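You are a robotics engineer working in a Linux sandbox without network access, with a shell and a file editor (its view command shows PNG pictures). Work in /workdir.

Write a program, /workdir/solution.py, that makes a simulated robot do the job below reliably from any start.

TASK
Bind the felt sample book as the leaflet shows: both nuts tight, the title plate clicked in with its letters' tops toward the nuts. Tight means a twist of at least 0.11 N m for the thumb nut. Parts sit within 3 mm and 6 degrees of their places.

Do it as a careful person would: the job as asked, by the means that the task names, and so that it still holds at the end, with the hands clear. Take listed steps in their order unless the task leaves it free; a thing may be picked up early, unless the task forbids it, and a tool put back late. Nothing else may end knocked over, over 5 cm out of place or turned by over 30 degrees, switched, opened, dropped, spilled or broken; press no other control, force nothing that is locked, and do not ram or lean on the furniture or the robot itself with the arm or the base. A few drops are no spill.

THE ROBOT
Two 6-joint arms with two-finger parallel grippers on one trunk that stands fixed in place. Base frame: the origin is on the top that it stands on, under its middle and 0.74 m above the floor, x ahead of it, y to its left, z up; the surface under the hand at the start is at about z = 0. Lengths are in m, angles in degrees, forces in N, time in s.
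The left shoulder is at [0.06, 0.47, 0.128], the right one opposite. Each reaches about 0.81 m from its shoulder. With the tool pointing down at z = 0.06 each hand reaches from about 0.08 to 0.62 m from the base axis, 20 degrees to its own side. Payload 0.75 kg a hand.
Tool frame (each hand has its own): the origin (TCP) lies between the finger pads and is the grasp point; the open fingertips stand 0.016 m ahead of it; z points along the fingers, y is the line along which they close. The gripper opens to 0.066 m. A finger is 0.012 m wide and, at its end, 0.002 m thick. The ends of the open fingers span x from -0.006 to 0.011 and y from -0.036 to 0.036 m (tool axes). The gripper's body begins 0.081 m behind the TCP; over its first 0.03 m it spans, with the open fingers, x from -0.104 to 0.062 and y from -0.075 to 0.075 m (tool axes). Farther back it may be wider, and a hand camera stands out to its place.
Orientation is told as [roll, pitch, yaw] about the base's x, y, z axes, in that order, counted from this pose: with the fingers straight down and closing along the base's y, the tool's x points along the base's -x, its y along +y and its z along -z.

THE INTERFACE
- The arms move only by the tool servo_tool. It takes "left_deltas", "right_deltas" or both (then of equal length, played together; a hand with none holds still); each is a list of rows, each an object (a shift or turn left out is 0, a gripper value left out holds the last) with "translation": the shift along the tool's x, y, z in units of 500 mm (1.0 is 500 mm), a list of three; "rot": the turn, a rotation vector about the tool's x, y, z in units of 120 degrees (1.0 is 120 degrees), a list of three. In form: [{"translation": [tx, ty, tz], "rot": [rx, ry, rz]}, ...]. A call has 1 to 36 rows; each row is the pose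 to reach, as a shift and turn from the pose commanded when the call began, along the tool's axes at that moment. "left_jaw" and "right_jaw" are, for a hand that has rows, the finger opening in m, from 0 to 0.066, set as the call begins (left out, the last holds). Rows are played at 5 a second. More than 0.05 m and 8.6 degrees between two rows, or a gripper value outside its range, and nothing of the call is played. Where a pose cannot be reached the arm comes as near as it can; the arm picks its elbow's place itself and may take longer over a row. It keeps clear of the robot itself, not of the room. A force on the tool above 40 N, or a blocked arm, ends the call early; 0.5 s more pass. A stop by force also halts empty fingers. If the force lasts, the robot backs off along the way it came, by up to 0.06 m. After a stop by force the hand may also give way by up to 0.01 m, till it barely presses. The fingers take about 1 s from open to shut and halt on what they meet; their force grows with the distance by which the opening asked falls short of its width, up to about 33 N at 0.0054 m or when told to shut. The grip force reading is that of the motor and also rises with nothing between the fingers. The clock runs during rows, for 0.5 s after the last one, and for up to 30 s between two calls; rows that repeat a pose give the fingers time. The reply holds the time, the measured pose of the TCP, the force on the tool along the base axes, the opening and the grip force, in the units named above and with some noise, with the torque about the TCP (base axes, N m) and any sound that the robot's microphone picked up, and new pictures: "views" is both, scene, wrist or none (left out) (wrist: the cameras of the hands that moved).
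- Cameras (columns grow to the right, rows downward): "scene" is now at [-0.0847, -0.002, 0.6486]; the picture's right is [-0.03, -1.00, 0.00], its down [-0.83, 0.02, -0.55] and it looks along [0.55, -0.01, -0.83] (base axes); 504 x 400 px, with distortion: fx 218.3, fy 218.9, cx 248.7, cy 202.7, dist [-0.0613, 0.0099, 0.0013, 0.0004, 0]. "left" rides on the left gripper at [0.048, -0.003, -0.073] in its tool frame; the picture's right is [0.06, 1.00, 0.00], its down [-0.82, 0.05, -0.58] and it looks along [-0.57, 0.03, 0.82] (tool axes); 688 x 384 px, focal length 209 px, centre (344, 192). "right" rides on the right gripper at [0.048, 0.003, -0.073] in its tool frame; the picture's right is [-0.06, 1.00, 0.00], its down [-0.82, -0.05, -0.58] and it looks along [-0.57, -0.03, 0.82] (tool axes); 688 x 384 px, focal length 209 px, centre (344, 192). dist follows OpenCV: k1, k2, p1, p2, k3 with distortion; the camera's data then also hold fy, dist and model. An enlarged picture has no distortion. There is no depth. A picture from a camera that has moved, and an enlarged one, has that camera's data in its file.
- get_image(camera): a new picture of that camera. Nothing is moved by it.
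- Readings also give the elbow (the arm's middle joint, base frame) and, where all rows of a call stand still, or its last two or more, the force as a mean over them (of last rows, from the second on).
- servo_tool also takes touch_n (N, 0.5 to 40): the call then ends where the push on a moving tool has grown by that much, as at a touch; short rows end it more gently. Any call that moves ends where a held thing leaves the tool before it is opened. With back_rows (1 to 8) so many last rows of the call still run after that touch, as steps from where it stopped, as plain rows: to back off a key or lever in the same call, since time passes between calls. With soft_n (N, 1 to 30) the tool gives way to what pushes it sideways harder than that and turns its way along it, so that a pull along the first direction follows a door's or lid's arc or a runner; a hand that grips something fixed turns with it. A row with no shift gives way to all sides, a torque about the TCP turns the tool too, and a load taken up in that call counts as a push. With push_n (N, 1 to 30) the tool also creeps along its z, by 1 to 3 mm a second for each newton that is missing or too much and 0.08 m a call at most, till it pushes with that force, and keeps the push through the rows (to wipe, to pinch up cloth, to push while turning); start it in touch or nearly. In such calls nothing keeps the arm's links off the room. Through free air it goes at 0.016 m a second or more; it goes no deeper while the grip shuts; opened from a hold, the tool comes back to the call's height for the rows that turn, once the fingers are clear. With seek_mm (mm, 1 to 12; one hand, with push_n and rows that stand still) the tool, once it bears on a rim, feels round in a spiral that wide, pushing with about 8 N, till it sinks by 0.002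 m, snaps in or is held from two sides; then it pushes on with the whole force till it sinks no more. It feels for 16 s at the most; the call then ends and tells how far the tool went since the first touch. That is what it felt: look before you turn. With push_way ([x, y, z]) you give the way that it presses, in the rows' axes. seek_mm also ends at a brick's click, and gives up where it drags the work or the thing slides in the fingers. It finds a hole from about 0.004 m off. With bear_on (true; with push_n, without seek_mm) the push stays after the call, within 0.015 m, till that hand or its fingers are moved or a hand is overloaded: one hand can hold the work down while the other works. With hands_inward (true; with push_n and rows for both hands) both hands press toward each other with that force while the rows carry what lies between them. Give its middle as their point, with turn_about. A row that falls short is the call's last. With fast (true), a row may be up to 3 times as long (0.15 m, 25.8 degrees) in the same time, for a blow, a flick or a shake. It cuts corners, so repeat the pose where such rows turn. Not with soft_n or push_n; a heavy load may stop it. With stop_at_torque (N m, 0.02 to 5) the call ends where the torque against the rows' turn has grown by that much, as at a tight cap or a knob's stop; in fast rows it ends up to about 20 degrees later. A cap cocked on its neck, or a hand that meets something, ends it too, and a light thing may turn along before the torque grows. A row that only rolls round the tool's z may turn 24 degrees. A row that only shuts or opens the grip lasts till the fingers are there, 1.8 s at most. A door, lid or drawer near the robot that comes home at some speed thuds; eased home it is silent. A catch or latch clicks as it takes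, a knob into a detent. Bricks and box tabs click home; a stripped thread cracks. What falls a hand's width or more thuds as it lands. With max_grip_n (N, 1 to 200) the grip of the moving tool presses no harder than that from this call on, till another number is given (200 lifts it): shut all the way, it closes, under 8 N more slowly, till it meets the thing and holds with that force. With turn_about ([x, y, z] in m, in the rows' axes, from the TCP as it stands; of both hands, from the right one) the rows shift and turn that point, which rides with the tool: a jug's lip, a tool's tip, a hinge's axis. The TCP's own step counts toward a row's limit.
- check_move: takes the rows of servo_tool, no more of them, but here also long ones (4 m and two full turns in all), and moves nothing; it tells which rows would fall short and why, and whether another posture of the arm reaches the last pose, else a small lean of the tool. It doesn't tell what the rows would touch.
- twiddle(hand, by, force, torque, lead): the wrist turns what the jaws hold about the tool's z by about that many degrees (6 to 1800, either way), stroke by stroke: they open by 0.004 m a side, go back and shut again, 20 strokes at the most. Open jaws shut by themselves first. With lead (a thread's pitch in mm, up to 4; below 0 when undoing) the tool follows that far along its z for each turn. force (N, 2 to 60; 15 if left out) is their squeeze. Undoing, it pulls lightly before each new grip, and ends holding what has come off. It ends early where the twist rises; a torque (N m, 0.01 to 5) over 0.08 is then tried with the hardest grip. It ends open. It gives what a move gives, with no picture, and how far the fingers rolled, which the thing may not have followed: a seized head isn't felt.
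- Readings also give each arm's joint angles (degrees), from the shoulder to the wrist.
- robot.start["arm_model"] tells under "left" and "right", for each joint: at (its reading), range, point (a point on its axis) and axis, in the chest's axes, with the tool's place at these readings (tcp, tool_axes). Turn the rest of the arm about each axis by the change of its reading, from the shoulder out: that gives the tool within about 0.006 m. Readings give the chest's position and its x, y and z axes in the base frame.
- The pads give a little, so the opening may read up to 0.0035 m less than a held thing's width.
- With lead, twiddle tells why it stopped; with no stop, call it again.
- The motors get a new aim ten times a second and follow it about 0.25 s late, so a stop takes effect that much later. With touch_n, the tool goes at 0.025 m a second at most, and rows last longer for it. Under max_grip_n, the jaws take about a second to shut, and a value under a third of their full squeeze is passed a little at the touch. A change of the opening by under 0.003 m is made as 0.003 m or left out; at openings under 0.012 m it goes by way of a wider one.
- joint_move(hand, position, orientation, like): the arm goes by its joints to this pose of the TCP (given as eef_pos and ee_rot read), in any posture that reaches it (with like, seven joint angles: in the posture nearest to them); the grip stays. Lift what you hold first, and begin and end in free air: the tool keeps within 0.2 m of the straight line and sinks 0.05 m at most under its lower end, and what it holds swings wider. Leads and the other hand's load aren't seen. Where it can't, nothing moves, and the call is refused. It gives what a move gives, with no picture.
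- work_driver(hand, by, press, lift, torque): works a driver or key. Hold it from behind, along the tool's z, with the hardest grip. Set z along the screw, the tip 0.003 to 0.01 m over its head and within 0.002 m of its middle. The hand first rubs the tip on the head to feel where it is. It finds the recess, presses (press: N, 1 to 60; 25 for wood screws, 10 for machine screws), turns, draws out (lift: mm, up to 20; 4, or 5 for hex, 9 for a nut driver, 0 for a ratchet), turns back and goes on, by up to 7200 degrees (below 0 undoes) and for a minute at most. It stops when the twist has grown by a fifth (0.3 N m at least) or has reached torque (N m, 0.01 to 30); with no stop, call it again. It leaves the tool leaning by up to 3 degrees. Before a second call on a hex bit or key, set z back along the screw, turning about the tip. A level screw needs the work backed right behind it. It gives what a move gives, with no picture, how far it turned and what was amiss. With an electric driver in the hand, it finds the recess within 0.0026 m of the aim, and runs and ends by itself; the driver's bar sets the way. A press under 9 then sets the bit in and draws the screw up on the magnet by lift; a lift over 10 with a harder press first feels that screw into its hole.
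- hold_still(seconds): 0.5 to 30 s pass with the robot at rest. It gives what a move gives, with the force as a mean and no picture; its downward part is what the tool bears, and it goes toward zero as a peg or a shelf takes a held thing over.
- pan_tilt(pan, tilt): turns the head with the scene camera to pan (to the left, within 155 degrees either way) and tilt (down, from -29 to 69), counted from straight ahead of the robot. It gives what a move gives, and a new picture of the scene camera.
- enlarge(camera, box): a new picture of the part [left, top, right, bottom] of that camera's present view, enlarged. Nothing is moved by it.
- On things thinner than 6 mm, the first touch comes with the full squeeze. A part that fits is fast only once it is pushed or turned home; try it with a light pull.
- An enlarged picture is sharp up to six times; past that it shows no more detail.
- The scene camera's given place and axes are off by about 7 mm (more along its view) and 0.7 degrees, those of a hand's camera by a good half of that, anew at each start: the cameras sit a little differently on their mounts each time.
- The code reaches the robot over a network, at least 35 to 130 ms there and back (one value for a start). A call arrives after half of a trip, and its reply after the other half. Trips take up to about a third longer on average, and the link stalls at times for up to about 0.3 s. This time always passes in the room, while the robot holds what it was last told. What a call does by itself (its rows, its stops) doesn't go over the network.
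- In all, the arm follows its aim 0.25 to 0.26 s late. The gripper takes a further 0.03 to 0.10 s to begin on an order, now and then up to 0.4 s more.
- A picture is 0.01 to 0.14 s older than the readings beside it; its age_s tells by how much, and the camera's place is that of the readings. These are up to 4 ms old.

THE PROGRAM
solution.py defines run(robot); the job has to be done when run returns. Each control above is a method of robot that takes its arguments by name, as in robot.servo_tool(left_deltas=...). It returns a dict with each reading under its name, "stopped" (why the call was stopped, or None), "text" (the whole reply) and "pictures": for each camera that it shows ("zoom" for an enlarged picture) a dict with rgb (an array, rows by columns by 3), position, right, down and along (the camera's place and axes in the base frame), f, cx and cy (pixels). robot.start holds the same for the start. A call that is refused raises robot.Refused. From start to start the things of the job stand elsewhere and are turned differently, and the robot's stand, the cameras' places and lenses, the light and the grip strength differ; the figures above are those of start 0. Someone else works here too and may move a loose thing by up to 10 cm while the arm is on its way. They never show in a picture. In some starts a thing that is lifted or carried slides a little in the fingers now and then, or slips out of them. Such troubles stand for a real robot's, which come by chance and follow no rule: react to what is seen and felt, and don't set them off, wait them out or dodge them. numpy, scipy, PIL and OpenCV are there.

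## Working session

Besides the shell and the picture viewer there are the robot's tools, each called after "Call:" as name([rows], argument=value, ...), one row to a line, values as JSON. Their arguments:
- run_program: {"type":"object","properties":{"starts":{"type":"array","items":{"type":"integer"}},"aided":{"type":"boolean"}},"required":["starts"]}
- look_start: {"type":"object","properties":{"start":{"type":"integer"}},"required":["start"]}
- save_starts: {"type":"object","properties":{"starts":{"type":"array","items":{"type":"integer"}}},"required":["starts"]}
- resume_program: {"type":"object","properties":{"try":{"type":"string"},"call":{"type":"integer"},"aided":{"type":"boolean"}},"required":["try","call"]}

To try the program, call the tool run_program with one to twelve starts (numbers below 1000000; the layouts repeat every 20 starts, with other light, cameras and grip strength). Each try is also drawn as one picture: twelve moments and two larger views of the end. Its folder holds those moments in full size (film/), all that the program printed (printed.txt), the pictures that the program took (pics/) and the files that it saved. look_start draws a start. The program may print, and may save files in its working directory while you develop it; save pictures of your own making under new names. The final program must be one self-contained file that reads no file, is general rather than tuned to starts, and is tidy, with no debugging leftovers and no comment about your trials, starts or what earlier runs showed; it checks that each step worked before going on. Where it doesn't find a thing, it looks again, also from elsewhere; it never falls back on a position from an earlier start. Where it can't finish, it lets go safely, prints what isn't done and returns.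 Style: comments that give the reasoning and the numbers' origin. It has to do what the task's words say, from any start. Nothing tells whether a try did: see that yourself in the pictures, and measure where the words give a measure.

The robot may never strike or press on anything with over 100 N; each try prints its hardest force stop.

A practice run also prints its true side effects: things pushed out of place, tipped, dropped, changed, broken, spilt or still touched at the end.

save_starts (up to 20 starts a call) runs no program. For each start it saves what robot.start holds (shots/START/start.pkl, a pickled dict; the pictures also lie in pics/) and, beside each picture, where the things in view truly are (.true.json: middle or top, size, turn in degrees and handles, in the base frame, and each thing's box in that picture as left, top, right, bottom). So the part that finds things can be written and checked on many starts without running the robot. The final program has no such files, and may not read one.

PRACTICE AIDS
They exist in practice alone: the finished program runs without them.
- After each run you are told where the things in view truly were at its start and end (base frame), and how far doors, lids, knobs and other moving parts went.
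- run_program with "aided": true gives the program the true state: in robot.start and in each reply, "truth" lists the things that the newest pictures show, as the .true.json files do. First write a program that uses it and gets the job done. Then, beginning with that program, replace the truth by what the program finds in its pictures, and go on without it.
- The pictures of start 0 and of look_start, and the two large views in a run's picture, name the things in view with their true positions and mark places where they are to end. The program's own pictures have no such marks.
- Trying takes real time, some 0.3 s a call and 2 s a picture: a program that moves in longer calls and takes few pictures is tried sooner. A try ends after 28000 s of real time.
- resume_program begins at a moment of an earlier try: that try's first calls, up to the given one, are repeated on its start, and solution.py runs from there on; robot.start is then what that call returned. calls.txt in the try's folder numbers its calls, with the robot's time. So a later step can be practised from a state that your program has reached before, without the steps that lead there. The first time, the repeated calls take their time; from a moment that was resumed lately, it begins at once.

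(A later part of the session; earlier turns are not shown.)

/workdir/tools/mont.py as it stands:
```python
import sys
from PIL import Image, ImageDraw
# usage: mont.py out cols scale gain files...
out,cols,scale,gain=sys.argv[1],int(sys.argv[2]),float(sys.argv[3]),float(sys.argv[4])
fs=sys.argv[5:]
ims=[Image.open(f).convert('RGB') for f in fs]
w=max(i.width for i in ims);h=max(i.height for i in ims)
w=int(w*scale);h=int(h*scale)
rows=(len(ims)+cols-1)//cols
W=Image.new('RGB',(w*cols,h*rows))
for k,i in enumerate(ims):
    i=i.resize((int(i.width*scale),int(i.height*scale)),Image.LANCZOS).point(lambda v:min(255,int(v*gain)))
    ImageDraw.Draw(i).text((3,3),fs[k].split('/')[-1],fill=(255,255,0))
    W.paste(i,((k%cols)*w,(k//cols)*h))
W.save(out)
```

View /tmp/end082.png

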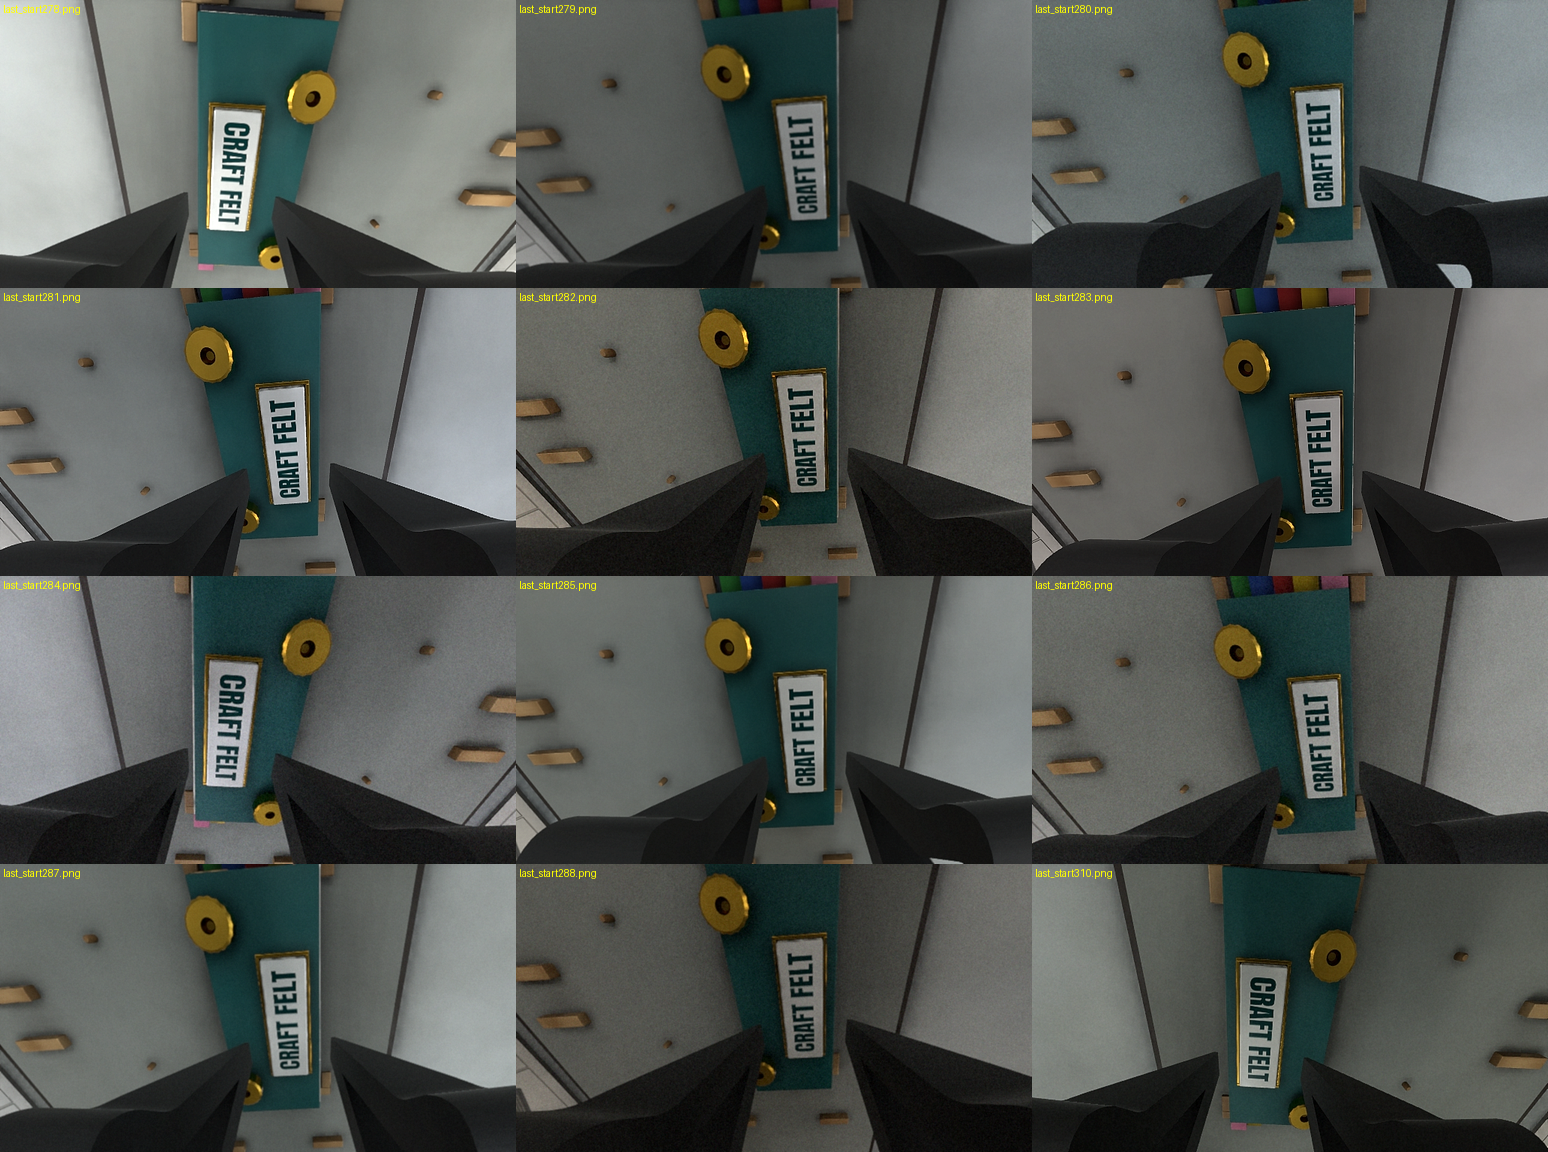

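Call:
run_program(starts=[289,291,292,293,294,295,296,297,298,299,300,330])

```text
start 289: the program ran to its end; ended at 965 s after 740 calls; force stops 0; side effects: none; picture: runs/083_start289/film.png
truly, at the start (base frame, m): green sample leaf middle [0.275, 0.164, 0.022], turned -90.0 degrees; spacer strip middle [0.275, 0.325, 0.022], turned -90.0 degrees; blue sample leaf middle [0.455, -0.186, 0.022], turned -90.0 degrees; spacer strip middle [0.365, 0.325, 0.022], turned -90.0 degrees; red sample leaf middle [0.455, 0.164, 0.022], turned -90.0 degrees; spacer strip middle [0.455, 0.325, 0.022], turned -90.0 degrees; yellow sample leaf middle [0.275, -0.186, 0.022], turned -90.0 degrees; spacer strip middle [0.275, -0.345, 0.022], turned -90.0 degrees; pink sample leaf middle [0.365, 0.164, 0.022], turned -90.0 degrees; spacer strip middle [0.365, -0.345, 0.022], turned -90.0 degrees; front cover middle [0.365, -0.181, 0.023], turned -90.0 degrees; thumb nut middle [0.5, -0.034, 0.019], turned 167.0 degrees; thumb nut middle [0.432, -0.089, 0.019], turned -44.0 degrees; title plate middle [0.465, -0.01, 0.023], turned -90.0 degrees; back cover middle [0.305, -0.01, 0.033], turned -90.0 degrees; sample book kit board middle [0.365, -0.01, 0.01], turned -90.0 degrees
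truly, at the end (base frame, m): green sample leaf middle [0.305, -0.012, 0.019], turned -90.0 degrees; blue sample leaf middle [0.304, -0.011, 0.024], turned -90.0 degrees; red sample leaf middle [0.304, -0.012, 0.029], turned -90.0 degrees; yellow sample leaf middle [0.304, -0.011, 0.034], turned -90.0 degrees; pink sample leaf middle [0.305, -0.011, 0.039], turned -90.0 degrees; front cover middle [0.305, -0.007, 0.044], turned -90.0 degrees; thumb nut middle [0.323, -0.05, 0.051], turned 177.0 degrees; thumb nut middle [0.323, 0.03, 0.051], turned -170.0 degrees; title plate middle [0.296, -0.007, 0.048], turned -91.0 degrees; back cover middle [0.305, -0.01, 0.033], turned -90.0 degrees; sample book kit board middle [0.365, -0.01, 0.01], turned -90.0 degrees
The book is bound.

start 291: the program ran to its end; ended at 1017 s after 768 calls; force stops 0; side effects: none; picture: runs/083_start291/film.png
truly, at the start (base frame, m): green sample leaf middle [0.275, 0.214, 0.022], turned -90.0 degrees; spacer strip middle [0.275, 0.375, 0.022], turned -90.0 degrees; blue sample leaf middle [0.455, -0.136, 0.022], turned -90.0 degrees; spacer strip middle [0.365, 0.375, 0.022], turned -90.0 degrees; red sample leaf middle [0.455, 0.214, 0.022], turned -90.0 degrees; spacer strip middle [0.455, 0.375, 0.022], turned -90.0 degrees; yellow sample leaf middle [0.275, -0.136, 0.022], turned -90.0 degrees; spacer strip middle [0.275, -0.295, 0.022], turned -90.0 degrees; pink sample leaf middle [0.365, 0.214, 0.022], turned -90.0 degrees; spacer strip middle [0.365, -0.295, 0.022], turned -90.0 degrees; front cover middle [0.365, -0.131, 0.023], turned -90.0 degrees; thumb nut middle [0.386, -0.031, 0.019], turned 52.0 degrees; thumb nut middle [0.475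, -0.044, 0.019], turned -7.0 degrees; title plate middle [0.465, 0.04, 0.023], turned -90.0 degrees; back cover middle [0.305, 0.04, 0.033], turned -90.0 degrees; sample book kit board middle [0.365, 0.04, 0.01], turned -90.0 degrees
truly, at the end (base frame, m): green sample leaf middle [0.304, 0.04, 0.019], turned -90.0 degrees; spacer strip middle [0.322, 0.041, 0.02], turned -90.0 degrees; blue sample leaf middle [0.305, 0.04, 0.024], turned -90.0 degrees; spacer strip middle [0.322, 0.041, 0.025], turned -90.0 degrees; red sample leaf middle [0.305, 0.04, 0.029], turned -90.0 degrees; spacer strip middle [0.323, 0.041, 0.03], turned -90.0 degrees; yellow sample leaf middle [0.305, 0.04, 0.034], turned -90.0 degrees; spacer strip middle [0.322, 0.041, 0.035], turned -90.0 degrees; pink sample leaf middle [0.304, 0.04, 0.039], turned -90.0 degrees; spacer strip middle [0.322, 0.041, 0.04], turned -90.0 degrees; front cover middle [0.304, 0.045, 0.044], turned -90.0 degrees; thumb nut middle [0.322, 0.081, 0.051], turned 18.0 degrees; thumb nut middle [0.322, 0.001, 0.051], turned -26.0 degrees; title plate middle [0.295, 0.045, 0.048], turned -90.0 degrees; back cover middle [0.304, 0.041, 0.033], turned -90.0 degrees; sample book kit board middle [0.365, 0.04, 0.01], turned -90.0 degrees
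spacer 2: stopped in row 3 (left hand): the held thing left the tool; the commanded pose is now the measured one
pink leaf: stopped in row 8 (left hand): the held thing left the tool; the commanded pose is now the measured one
thumb nut: it is not where it was
title plate: it is not where it was
The book is bound.

start 292: the program ran to its end; ended at 1065 s after 910 calls; force stops 0; side effects: none; picture: runs/083_start292/film.png
truly, at the start (base frame, m): green sample leaf middle [0.275, 0.164, 0.022], turned -90.0 degrees; spacer strip middle [0.275, 0.325, 0.022], turned -90.0 degrees; blue sample leaf middle [0.455, -0.186, 0.022], turned -90.0 degrees; spacer strip middle [0.365, 0.325, 0.022], turned -90.0 degrees; red sample leaf middle [0.455, 0.164, 0.022], turned -90.0 degrees; spacer strip middle [0.455, 0.325, 0.022], turned -90.0 degrees; yellow sample leaf middle [0.275, -0.186, 0.022], turned -90.0 degrees; spacer strip middle [0.275, -0.345, 0.022], turned -90.0 degrees; pink sample leaf middle [0.365, 0.164, 0.022], turned -90.0 degrees; spacer strip middle [0.365, -0.345, 0.022], turned -90.0 degrees; front cover middle [0.365, -0.181, 0.023], turned -90.0 degrees; thumb nut middle [0.477, -0.079, 0.019], turned 68.0 degrees; thumb nut middle [0.437, 0.047, 0.019], turned 71.0 degrees; title plate middle [0.465, -0.01, 0.023], turned -90.0 degrees; back cover middle [0.305, -0.01, 0.033], turned -90.0 degrees; sample book kit board middle [0.365, -0.01, 0.01], turned -90.0 degrees
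truly, at the end (base frame, m): green sample leaf middle [0.306, -0.014, 0.019], turned -90.0 degrees; blue sample leaf middle [0.306, -0.013, 0.024], turned -90.0 degrees; red sample leaf middle [0.305, -0.013, 0.029], turned -90.0 degrees; yellow sample leaf middle [0.305, -0.013, 0.034], turned -90.0 degrees; pink sample leaf middle [0.305, -0.013, 0.039], turned -90.0 degrees; front cover middle [0.306, -0.008, 0.044], turned -90.0 degrees; thumb nut middle [0.323, -0.051, 0.051], turned 148.0 degrees; thumb nut middle [0.324, 0.029, 0.051], turned 12.0 degrees; title plate middle [0.297, -0.008, 0.048], turned -90.0 degrees; back cover middle [0.305, -0.011, 0.033], turned -90.0 degrees; sample book kit board middle [0.365, -0.011, 0.01], turned -90.0 degrees
The book is bound.

start 293: the program ran to its end; ended at 1044 s after 773 calls; force stops 0; side effects: none; picture: runs/083_start293/film.png
truly, at the start (base frame, m): green sample leaf middle [0.275, 0.164, 0.022], turned -90.0 degrees; spacer strip middle [0.275, 0.325, 0.022], turned -90.0 degrees; blue sample leaf middle [0.455, -0.186, 0.022], turned -90.0 degrees; spacer strip middle [0.365, 0.325, 0.022], turned -90.0 degrees; red sample leaf middle [0.455, 0.164, 0.022], turned -90.0 degrees; spacer strip middle [0.455, 0.325, 0.022], turned -90.0 degrees; yellow sample leaf middle [0.275, -0.186, 0.022], turned -90.0 degrees; spacer strip middle [0.275, -0.345, 0.022], turned -90.0 degrees; pink sample leaf middle [0.365, 0.164, 0.022], turned -90.0 degrees; spacer strip middle [0.365, -0.345, 0.022], turned -90.0 degrees; front cover middle [0.365, -0.181, 0.023], turned -90.0 degrees; thumb nut middle [0.478, 0.058, 0.019], turned -97.0 degrees; thumb nut middle [0.361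, -0.031, 0.019], turned -80.0 degrees; title plate middle [0.465, -0.01, 0.023], turned -90.0 degrees; back cover middle [0.305, -0.01, 0.033], turned -90.0 degrees; sample book kit board middle [0.365, -0.01, 0.01], turned -90.0 degrees
truly, at the end (base frame, m): green sample leaf middle [0.305, -0.012, 0.019], turned -90.0 degrees; blue sample leaf middle [0.304, -0.012, 0.024], turned -90.0 degrees; red sample leaf middle [0.304, -0.013, 0.029], turned -90.0 degrees; yellow sample leaf middle [0.304, -0.012, 0.034], turned -90.0 degrees; pink sample leaf middle [0.304, -0.012, 0.039], turned -90.0 degrees; spacer strip middle [0.323, -0.011, 0.04], turned -90.0 degrees; front cover middle [0.304, -0.006, 0.044], turned -90.0 degrees; thumb nut middle [0.322, 0.029, 0.051], turned -137.0 degrees; thumb nut middle [0.322, -0.051, 0.051], turned -60.0 degrees; title plate middle [0.295, -0.006, 0.048], turned -90.0 degrees; back cover middle [0.304, -0.011, 0.033], turned -90.0 degrees; sample book kit board middle [0.365, -0.01, 0.01], turned -90.0 degrees
yellow leaf: stopped in row 14 (right hand): the held thing left the tool; the commanded pose is now the measured one
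yellow leaf: stopped in row 12 (right hand): the held thing left the tool; the commanded pose is now the measured one
The book is bound.

start 294: the program ran to its end; ended at 1001 s after 761 calls; force stops 0; side effects: none; picture: runs/083_start294/film.png
truly, at the start (base frame, m): green sample leaf middle [0.275, 0.114, 0.022], turned -90.0 degrees; spacer strip middle [0.275, 0.275, 0.022], turned -90.0 degrees; blue sample leaf middle [0.455, -0.236, 0.022], turned -90.0 degrees; spacer strip middle [0.365, 0.275, 0.022], turned -90.0 degrees; red sample leaf middle [0.455, 0.114, 0.022], turned -90.0 degrees; spacer strip middle [0.455, 0.275, 0.022], turned -90.0 degrees; yellow sample leaf middle [0.275, -0.236, 0.022], turned -90.0 degrees; spacer strip middle [0.275, -0.395, 0.022], turned -90.0 degrees; pink sample leaf middle [0.365, 0.114, 0.022], turned -90.0 degrees; spacer strip middle [0.365, -0.395, 0.022], turned -90.0 degrees; front cover middle [0.365, -0.231, 0.023], turned -90.0 degrees; thumb nut middle [0.406, -0.14, 0.019], turned -26.0 degrees; thumb nut middle [0.448, -0.005, 0.019], turned -163.0 degrees; title plate middle [0.465, -0.06, 0.023], turned -90.0 degrees; back cover middle [0.305, -0.06, 0.033], turned -90.0 degrees; sample book kit board middle [0.365, -0.06, 0.01], turned -90.0 degrees
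truly, at the end (base frame, m): green sample leaf middle [0.304, -0.062, 0.019], turned -90.0 degrees; spacer strip middle [0.322, -0.061, 0.02], turned -90.0 degrees; blue sample leaf middle [0.304, -0.062, 0.024], turned -90.0 degrees; red sample leaf middle [0.305, -0.063, 0.029], turned -90.0 degrees; spacer strip middle [0.323, -0.061, 0.03], turned -90.0 degrees; yellow sample leaf middle [0.304, -0.062, 0.034], turned -90.0 degrees; spacer strip middle [0.322, -0.06, 0.035], turned -90.0 degrees; pink sample leaf middle [0.304, -0.061, 0.039], turned -90.0 degrees; spacer strip middle [0.323, -0.061, 0.04], turned -90.0 degrees; front cover middle [0.305, -0.056, 0.044], turned -90.0 degrees; thumb nut middle [0.322, -0.101, 0.051], turned -50.0 degrees; thumb nut middle [0.322, -0.021, 0.051], turned 178.0 degrees; title plate middle [0.296, -0.056, 0.048], turned -91.0 degrees; back cover middle [0.304, -0.061, 0.033], turned -90.0 degrees; sample book kit board middle [0.365, -0.06, 0.01], turned -90.0 degrees
green leaf: stopped in row 9 (left hand): the held thing left the tool; the commanded pose is now the measured one
green leaf: stopped in row 3 (left hand): the held thing left the tool; the commanded pose is now the measured one
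The book is bound.

start 295: the program ran to its end; ended at 964 s after 761 calls; force stops 0; side effects: none; picture: runs/083_start295/film.png
truly, at the start (base frame, m): green sample leaf middle [0.225, 0.214, 0.022], turned -90.0 degrees; spacer strip middle [0.225, 0.375, 0.022], turned -90.0 degrees; blue sample leaf middle [0.405, -0.136, 0.022], turned -90.0 degrees; spacer strip middle [0.315, 0.375, 0.022], turned -90.0 degrees; red sample leaf middle [0.405, 0.214, 0.022], turned -90.0 degrees; spacer strip middle [0.405, 0.375, 0.022], turned -90.0 degrees; yellow sample leaf middle [0.225, -0.136, 0.022], turned -90.0 degrees; spacer strip middle [0.225, -0.295, 0.022], turned -90.0 degrees; pink sample leaf middle [0.315, 0.214, 0.022], turned -90.0 degrees; spacer strip middle [0.315, -0.295, 0.022], turned -90.0 degrees; front cover middle [0.315, -0.131, 0.023], turned -90.0 degrees; thumb nut middle [0.361, 0.122, 0.019], turned -5.0 degrees; thumb nut middle [0.308, -0.005, 0.019], turned 48.0 degrees; title plate middle [0.415, 0.04, 0.023], turned -90.0 degrees; back cover middle [0.255, 0.04, 0.033], turned -90.0 degrees; sample book kit board middle [0.315, 0.04, 0.01], turned -90.0 degrees
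truly, at the end (base frame, m): green sample leaf middle [0.254, 0.04, 0.019], turned -90.0 degrees; spacer strip middle [0.273, 0.042, 0.02], turned -90.0 degrees; blue sample leaf middle [0.255, 0.04, 0.024], turned -90.0 degrees; spacer strip middle [0.272, 0.041, 0.025], turned -90.0 degrees; red sample leaf middle [0.255, 0.039, 0.029], turned -90.0 degrees; spacer strip middle [0.273, 0.042, 0.03], turned -90.0 degrees; yellow sample leaf middle [0.254, 0.04, 0.034], turned -90.0 degrees; spacer strip middle [0.273, 0.042, 0.035], turned -90.0 degrees; pink sample leaf middle [0.255, 0.04, 0.039], turned -90.0 degrees; spacer strip middle [0.273, 0.042, 0.04], turned -89.0 degrees; front cover middle [0.254, 0.045, 0.044], turned -90.0 degrees; thumb nut middle [0.273, 0.081, 0.051], turned -40.0 degrees; thumb nut middle [0.273, 0.001, 0.051], turned 96.0 degrees; title plate middle [0.245, 0.045, 0.048], turned -90.0 degrees; back cover middle [0.255, 0.041, 0.033], turned -90.0 degrees; sample book kit board middle [0.315, 0.04, 0.01], turned -90.0 degrees
title plate: it is not where it was
The book is bound.

start 296: the program ran to its end; ended at 1048 s after 808 calls; force stops 0; side effects: none; picture: runs/083_start296/film.png
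truly, at the start (base frame, m): green sample leaf middle [0.275, 0.164, 0.022], turned -90.0 degrees; spacer strip middle [0.275, 0.325, 0.022], turned -90.0 degrees; blue sample leaf middle [0.455, -0.186, 0.022], turned -90.0 degrees; spacer strip middle [0.365, 0.325, 0.022], turned -90.0 degrees; red sample leaf middle [0.455, 0.164, 0.022], turned -90.0 degrees; spacer strip middle [0.455, 0.325, 0.022], turned -90.0 degrees; yellow sample leaf middle [0.275, -0.186, 0.022], turned -90.0 degrees; spacer strip middle [0.275, -0.345, 0.022], turned -90.0 degrees; pink sample leaf middle [0.365, 0.164, 0.022], turned -90.0 degrees; spacer strip middle [0.365, -0.345, 0.022], turned -90.0 degrees; front cover middle [0.365, -0.181, 0.023], turned -90.0 degrees; thumb nut middle [0.367, -0.071, 0.019], turned -84.0 degrees; thumb nut middle [0.428, 0.046, 0.019], turned 131.0 degrees; title plate middle [0.465, -0.01, 0.023], turned -90.0 degrees; back cover middle [0.305, -0.01, 0.033], turned -90.0 degrees; sample book kit board middle [0.365, -0.01, 0.01], turned -90.0 degrees
truly, at the end (base frame, m): green sample leaf middle [0.304, -0.011, 0.019], turned -90.0 degrees; blue sample leaf middle [0.304, -0.011, 0.024], turned -90.0 degrees; red sample leaf middle [0.304, -0.011, 0.029], turned -90.0 degrees; yellow sample leaf middle [0.304, -0.012, 0.034], turned -90.0 degrees; pink sample leaf middle [0.304, -0.011, 0.039], turned -90.0 degrees; front cover middle [0.304, -0.007, 0.044], turned -90.0 degrees; thumb nut middle [0.322, -0.051, 0.051], turned -132.0 degrees; thumb nut middle [0.323, 0.029, 0.051], turned 93.0 degrees; title plate middle [0.295, -0.007, 0.048], turned -91.0 degrees; back cover middle [0.304, -0.011, 0.033], turned -90.0 degrees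; sample book kit board middle [0.365, -0.01, 0.01], turned -90.0 degrees
The book is bound.

start 297: the program ran to its end; ended at 950 s after 779 calls; force stops 0; side effects: none; picture: runs/083_start297/film.png
truly, at the start (base frame, m): green sample leaf middle [0.275, 0.114, 0.022], turned -90.0 degrees; spacer strip middle [0.275, 0.275, 0.022], turned -90.0 degrees; blue sample leaf middle [0.455, -0.236, 0.022], turned -90.0 degrees; spacer strip middle [0.365, 0.275, 0.022], turned -90.0 degrees; red sample leaf middle [0.455, 0.114, 0.022], turned -90.0 degrees; spacer strip middle [0.455, 0.275, 0.022], turned -90.0 degrees; yellow sample leaf middle [0.275, -0.236, 0.022], turned -90.0 degrees; spacer strip middle [0.275, -0.395, 0.022], turned -90.0 degrees; pink sample leaf middle [0.365, 0.114, 0.022], turned -90.0 degrees; spacer strip middle [0.365, -0.395, 0.022], turned -90.0 degrees; front cover middle [0.365, -0.231, 0.023], turned -90.0 degrees; thumb nut middle [0.432, -0.141, 0.019], turned 155.0 degrees; thumb nut middle [0.422, -0.062, 0.019], turned 122.0 degrees; title plate middle [0.465, -0.06, 0.023], turned -90.0 degrees; back cover middle [0.305, -0.06, 0.033], turned -90.0 degrees; sample book kit board middle [0.365, -0.06, 0.01], turned -90.0 degrees
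truly, at the end (base frame, m): green sample leaf middle [0.304, -0.063, 0.019], turned -90.0 degrees; blue sample leaf middle [0.304, -0.063, 0.024], turned -90.0 degrees; spacer strip middle [0.322, -0.061, 0.025], turned -90.0 degrees; red sample leaf middle [0.304, -0.062, 0.029], turned -90.0 degrees; spacer strip middle [0.322, -0.061, 0.03], turned -90.0 degrees; yellow sample leaf middle [0.304, -0.063, 0.034], turned -90.0 degrees; spacer strip middle [0.322, -0.061, 0.035], turned -90.0 degrees; pink sample leaf middle [0.304, -0.062, 0.039], turned -90.0 degrees; spacer strip middle [0.323, -0.062, 0.04], turned -90.0 degrees; front cover middle [0.305, -0.058, 0.044], turned -90.0 degrees; thumb nut middle [0.322, -0.101, 0.051], turned 123.0 degrees; thumb nut middle [0.322, -0.021, 0.051], turned 79.0 degrees; title plate middle [0.296, -0.058, 0.048], turned -91.0 degrees; back cover middle [0.304, -0.061, 0.033], turned -90.0 degrees; sample book kit board middle [0.365, -0.06, 0.01], turned -90.0 degrees
The book is bound.

start 298: the program ran to its end; ended at 1779 s after 1331 calls; force stops 0; side effects: none; picture: runs/083_start298/film.png
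truly, at the start (base frame, m): green sample leaf middle [0.275, 0.214, 0.022], turned -90.0 degrees; spacer strip middle [0.275, 0.375, 0.022], turned -90.0 degrees; blue sample leaf middle [0.455, -0.136, 0.022], turned -90.0 degrees; spacer strip middle [0.365, 0.375, 0.022], turned -90.0 degrees; red sample leaf middle [0.455, 0.214, 0.022], turned -90.0 degrees; spacer strip middle [0.455, 0.375, 0.022], turned -90.0 degrees; yellow sample leaf middle [0.275, -0.136, 0.022], turned -90.0 degrees; spacer strip middle [0.275, -0.295, 0.022], turned -90.0 degrees; pink sample leaf middle [0.365, 0.214, 0.022], turned -90.0 degrees; spacer strip middle [0.365, -0.295, 0.022], turned -90.0 degrees; front cover middle [0.365, -0.131, 0.023], turned -90.0 degrees; thumb nut middle [0.383, 0.104, 0.019], turned 139.0 degrees; thumb nut middle [0.421, 0.053, 0.019], turned 126.0 degrees; title plate middle [0.465, 0.04, 0.023], turned -90.0 degrees; back cover middle [0.305, 0.04, 0.033], turned -90.0 degrees; sample book kit board middle [0.365, 0.04, 0.01], turned -90.0 degrees
truly, at the end (base frame, m): green sample leaf middle [0.305, 0.038, 0.019], turned -90.0 degrees; spacer strip middle [0.323, 0.039, 0.02], turned -90.0 degrees; blue sample leaf middle [0.305, 0.038, 0.024], turned -90.0 degrees; spacer strip middle [0.323, 0.039, 0.025], turned -90.0 degrees; red sample leaf middle [0.305, 0.038, 0.029], turned -90.0 degrees; spacer strip middle [0.323, 0.039, 0.03], turned -90.0 degrees; yellow sample leaf middle [0.304, 0.038, 0.034], turned -90.0 degrees; spacer strip middle [0.323, 0.039, 0.035], turned -90.0 degrees; pink sample leaf middle [0.305, 0.038, 0.039], turned -90.0 degrees; spacer strip middle [0.323, 0.039, 0.04], turned -90.0 degrees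; front cover middle [0.305, 0.044, 0.044], turned -90.0 degrees; thumb nut middle [0.322, 0.0, 0.051], turned 94.0 degrees; thumb nut middle [0.322, 0.08, 0.051], turned 74.0 degrees; title plate middle [0.454, 0.043, 0.023], turned -85.0 degrees; back cover middle [0.304, 0.04, 0.033], turned -90.0 degrees; sample book kit board middle [0.365, 0.039, 0.01], turned -90.0 degrees
title plate: it is not where it was
title plate: it is not in the fingers as it should be
title plate: it is not in the fingers as it should be
title plate: it is not in the fingers as it should be
title plate: it is not in the fingers as it should be
title plate: it is not in the fingers as it should be
title plate: it is not in the fingers as it should be
title plate: it is not in the fingers as it should be
title plate: it is not in the fingers as it should be
title plate: it is not in the fingers as it should be
title plate: it is not in the fingers as it should be
title plate: it is not in the fingers as it should be
title plate: it is not in the fingers as it should be
title plate: it is not in the fingers as it should be
title plate: it is not in the fingers as it should be
title plate: it is not in the fingers as it should be
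Stopped: the title plate does not go in place. Not done: title plate

start 299: the program ran to its end; ended at 967 s after 793 calls; force stops 0; side effects: none; picture: runs/083_start299/film.png
truly, at the start (base frame, m): green sample leaf middle [0.275, 0.164, 0.022], turned -90.0 degrees; spacer strip middle [0.275, 0.325, 0.022], turned -90.0 degrees; blue sample leaf middle [0.455, -0.186, 0.022], turned -90.0 degrees; spacer strip middle [0.365, 0.325, 0.022], turned -90.0 degrees; red sample leaf middle [0.455, 0.164, 0.022], turned -90.0 degrees; spacer strip middle [0.455, 0.325, 0.022], turned -90.0 degrees; yellow sample leaf middle [0.275, -0.186, 0.022], turned -90.0 degrees; spacer strip middle [0.275, -0.345, 0.022], turned -90.0 degrees; pink sample leaf middle [0.365, 0.164, 0.022], turned -90.0 degrees; spacer strip middle [0.365, -0.345, 0.022], turned -90.0 degrees; front cover middle [0.365, -0.181, 0.023], turned -90.0 degrees; thumb nut middle [0.369, -0.013, 0.019], turned -135.0 degrees; thumb nut middle [0.493, 0.044, 0.019], turned -7.0 degrees; title plate middle [0.465, -0.01, 0.023], turned -90.0 degrees; back cover middle [0.305, -0.01, 0.033], turned -90.0 degrees; sample book kit board middle [0.365, -0.01, 0.01], turned -90.0 degrees
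truly, at the end (base frame, m): green sample leaf middle [0.304, -0.011, 0.019], turned -90.0 degrees; blue sample leaf middle [0.304, -0.011, 0.024], turned -90.0 degrees; red sample leaf middle [0.304, -0.01, 0.029], turned -90.0 degrees; yellow sample leaf middle [0.304, -0.012, 0.034], turned -90.0 degrees; pink sample leaf middle [0.304, -0.011, 0.039], turned -90.0 degrees; front cover middle [0.304, -0.006, 0.044], turned -90.0 degrees; thumb nut middle [0.322, -0.05, 0.051], turned 160.0 degrees; thumb nut middle [0.322, 0.03, 0.051], turned -45.0 degrees; title plate middle [0.295, -0.006, 0.048], turned -91.0 degrees; back cover middle [0.304, -0.01, 0.033], turned -90.0 degrees; sample book kit board middle [0.365, -0.01, 0.01], turned -90.0 degrees
The book is bound.

start 300: the program ran to its end; ended at 1024 s after 806 calls; force stops 0; side effects: none; picture: runs/083_start300/film.png
truly, at the start (base frame, m): green sample leaf middle [0.275, 0.164, 0.022], turned -90.0 degrees; spacer strip middle [0.275, 0.325, 0.022], turned -90.0 degrees; blue sample leaf middle [0.455, -0.186, 0.022], turned -90.0 degrees; spacer strip middle [0.365, 0.325, 0.022], turned -90.0 degrees; red sample leaf middle [0.455, 0.164, 0.022], turned -90.0 degrees; spacer strip middle [0.455, 0.325, 0.022], turned -90.0 degrees; yellow sample leaf middle [0.275, -0.186, 0.022], turned -90.0 degrees; spacer strip middle [0.275, -0.345, 0.022], turned -90.0 degrees; pink sample leaf middle [0.365, 0.164, 0.022], turned -90.0 degrees; spacer strip middle [0.365, -0.345, 0.022], turned -90.0 degrees; front cover middle [0.365, -0.181, 0.023], turned -90.0 degrees; thumb nut middle [0.43, 0.059, 0.019], turned 75.0 degrees; thumb nut middle [0.388, 0.02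, 0.019], turned -176.0 degrees; title plate middle [0.465, -0.01, 0.023], turned -90.0 degrees; back cover middle [0.305, -0.01, 0.033], turned -90.0 degrees; sample book kit board middle [0.365, -0.01, 0.01], turned -90.0 degrees
truly, at the end (base frame, m): green sample leaf middle [0.304, -0.013, 0.019], turned -90.0 degrees; spacer strip middle [0.323, -0.012, 0.02], turned -90.0 degrees; blue sample leaf middle [0.304, -0.012, 0.024], turned -90.0 degrees; spacer strip middle [0.323, -0.012, 0.025], turned -90.0 degrees; red sample leaf middle [0.305, -0.013, 0.029], turned -90.0 degrees; spacer strip middle [0.322, -0.012, 0.03], turned -90.0 degrees; yellow sample leaf middle [0.305, -0.013, 0.034], turned -90.0 degrees; spacer strip middle [0.323, -0.012, 0.035], turned -90.0 degrees; pink sample leaf middle [0.305, -0.013, 0.039], turned -90.0 degrees; spacer strip middle [0.323, -0.012, 0.04], turned -90.0 degrees; front cover middle [0.305, -0.007, 0.044], turned -90.0 degrees; thumb nut middle [0.322, 0.029, 0.051], turned 16.0 degrees; thumb nut middle [0.322, -0.051, 0.051], turned -155.0 degrees; title plate middle [0.296, -0.007, 0.048], turned -91.0 degrees; back cover middle [0.304, -0.011, 0.033], turned -90.0 degrees; sample book kit board middle [0.365, -0.01, 0.01], turned -90.0 degrees
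green leaf: stopped in row 14 (left hand): the held thing left the tool; the commanded pose is now the measured one
The book is bound.

start 330: the program ran to its end; ended at 1219 s after 902 calls; force stops 0; side effects: none; picture: runs/083_start330/film.png
truly, at the start (base frame, m): green sample leaf middle [0.275, 0.214, 0.022], turned -90.0 degrees; spacer strip middle [0.275, 0.375, 0.022], turned -90.0 degrees; blue sample leaf middle [0.455, -0.136, 0.022], turned -90.0 degrees; spacer strip middle [0.365, 0.375, 0.022], turned -90.0 degrees; red sample leaf middle [0.455, 0.214, 0.022], turned -90.0 degrees; spacer strip middle [0.455, 0.375, 0.022], turned -90.0 degrees; yellow sample leaf middle [0.275, -0.136, 0.022], turned -90.0 degrees; spacer strip middle [0.275, -0.295, 0.022], turned -90.0 degrees; pink sample leaf middle [0.365, 0.214, 0.022], turned -90.0 degrees; spacer strip middle [0.365, -0.295, 0.022], turned -90.0 degrees; front cover middle [0.365, -0.131, 0.023], turned -90.0 degrees; thumb nut middle [0.524, -0.004, 0.011], turned 2.0 degrees; thumb nut middle [0.397, 0.106, 0.019], turned 6.0 degrees; title plate middle [0.465, 0.04, 0.023], turned -90.0 degrees; back cover middle [0.305, 0.04, 0.033], turned -90.0 degrees; sample book kit board middle [0.365, 0.04, 0.01], turned -90.0 degrees
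truly, at the end (base frame, m): green sample leaf middle [0.304, 0.039, 0.019], turned -91.0 degrees; spacer strip middle [0.323, 0.04, 0.02], turned -91.0 degrees; blue sample leaf middle [0.304, 0.039, 0.024], turned -91.0 degrees; spacer strip middle [0.324, 0.04, 0.025], turned -91.0 degrees; red sample leaf middle [0.304, 0.039, 0.029], turned -91.0 degrees; spacer strip middle [0.323, 0.04, 0.03], turned -91.0 degrees; yellow sample leaf middle [0.305, 0.038, 0.034], turned -91.0 degrees; spacer strip middle [0.322, 0.039, 0.035], turned -91.0 degrees; pink sample leaf middle [0.304, 0.038, 0.039], turned -91.0 degrees; spacer strip middle [0.322, 0.039, 0.04], turned -91.0 degrees; front cover middle [0.305, 0.044, 0.044], turned -91.0 degrees; thumb nut middle [0.323, 0.0, 0.051], turned -174.0 degrees; thumb nut middle [0.323, 0.08, 0.051], turned -34.0 degrees; title plate middle [0.296, 0.044, 0.048], turned -90.0 degrees; back cover middle [0.305, 0.04, 0.033], turned -91.0 degrees; sample book kit board middle [0.365, 0.04, 0.01], turned -90.0 degrees
thumb nut: it lay tipped and has been turned
thumb nut: it lay tipped and has been turned
thumb nut: it lay tipped and has been turned
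title plate: it is not where it was
title plate: the fingers missed it
The book is bound.
```

```bash
cd /workdir; d=runs/083_start298; ls $d/pics/*.png | sort -V | tail -60 | xargs -n1 basename | tr '\n' ' '; echo; grep -n "enlarge\|get_image" $d/calls.txt | tail -130 | awk '{printf "%s ", $1}'; echo; python tools/mont.py /tmp/m298.png 4 0.55 1.4 $(ls $d/pics/*.png | sort -V | tail -16)
```

```text
1118_zoom.png 1127_left.png 1129_zoom.png 1131_zoom.png 1133_zoom.png 1135_left.png 1143_zoom.png 1151_left.png 1153_zoom.png 1155_zoom.png 1157_zoom.png 1159_zoom.png 1161_left.png 1172_zoom.png 1187_zoom.png 1197_left.png 1199_zoom.png 1201_zoom.png 1203_zoom.png 1205_left.png 1212_zoom.png 1217_zoom.png 1226_left.png 1228_zoom.png 1230_zoom.png 1232_zoom.png 1234_zoom.png 1236_left.png 1244_zoom.png 1260_zoom.png 1269_left.png 1271_zoom.png 1273_zoom.png 1275_zoom.png 1277_zoom.png 1279_left.png 1285_zoom.png 1294_left.png 1296_zoom.png 1298_zoom.png 1300_zoom.png 1303_zoom.png 1305_left.png 1311_zoom.png 1315_zoom.png 1325_left.png 1327_zoom.png 1329_zoom.png 1331_zoom.png 1333_left.png 1340_zoom.png 1352_zoom.png 1361_left.png 1363_zoom.png 1366_zoom.png 1368_zoom.png 1370_zoom.png 1372_left.png 1383_zoom.png 1390_zoom.png 
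683:683 685:685 690:690 694:694 708:708 722:722 736:736 750:750 764:764 778:778 792:792 806:806 815:815 824:824 828:828 832:832 841:841 847:847 850:850 856:856 858:858 860:860 862:862 864:864 866:866 875:875 878:878 889:889 891:891 893:893 895:895 897:897 899:899 906:906 915:915 917:917 919:919 921:921 923:923 925:925 936:936 940:940 948:948 950:950 952:952 954:954 956:956 958:958 964:964 972:972 981:981 983:983 985:985 987:987 989:989 997:997 1000:1000 1010:1010 1012:1012 1014:1014 1016:1016 1018:1018 1020:1020 1026:1026 1035:1035 1037:1037 1039:1039 1041:1041 1043:1043 1049:1049 1055:1055 1064:1064 1066:1066 1068:1068 1070:1070 1072:1072 1079:1079 1087:1087 1089:1089 1091:1091 1093:1093 1095:1095 1097:1097 1108:1108 1123:1123 1132:1132 1134:1134 1136:1136 1138:1138 1140:1140 1147:1147 1152:1152 1161:1161 1163:1163 1165:1165 1167:1167 1169:1169 1171:1171 1179:1179 1194:1194 1203:1203 1205:1205 1207:1207 1209:1209 1211:1211 1213:1213 1219:1219 1228:1228 1230:1230 1232:1232 1234:1234 1236:1236 1238:1238 1244:1244 1248:1248 1258:1258 1260:1260 1262:1262 1264:1264 1266:1266 1273:1273 1285:1285 1294:1294 1296:1296 1298:1298 1300:1300 1302:1302 1304:1304 1315:1315 1322:1322 
```

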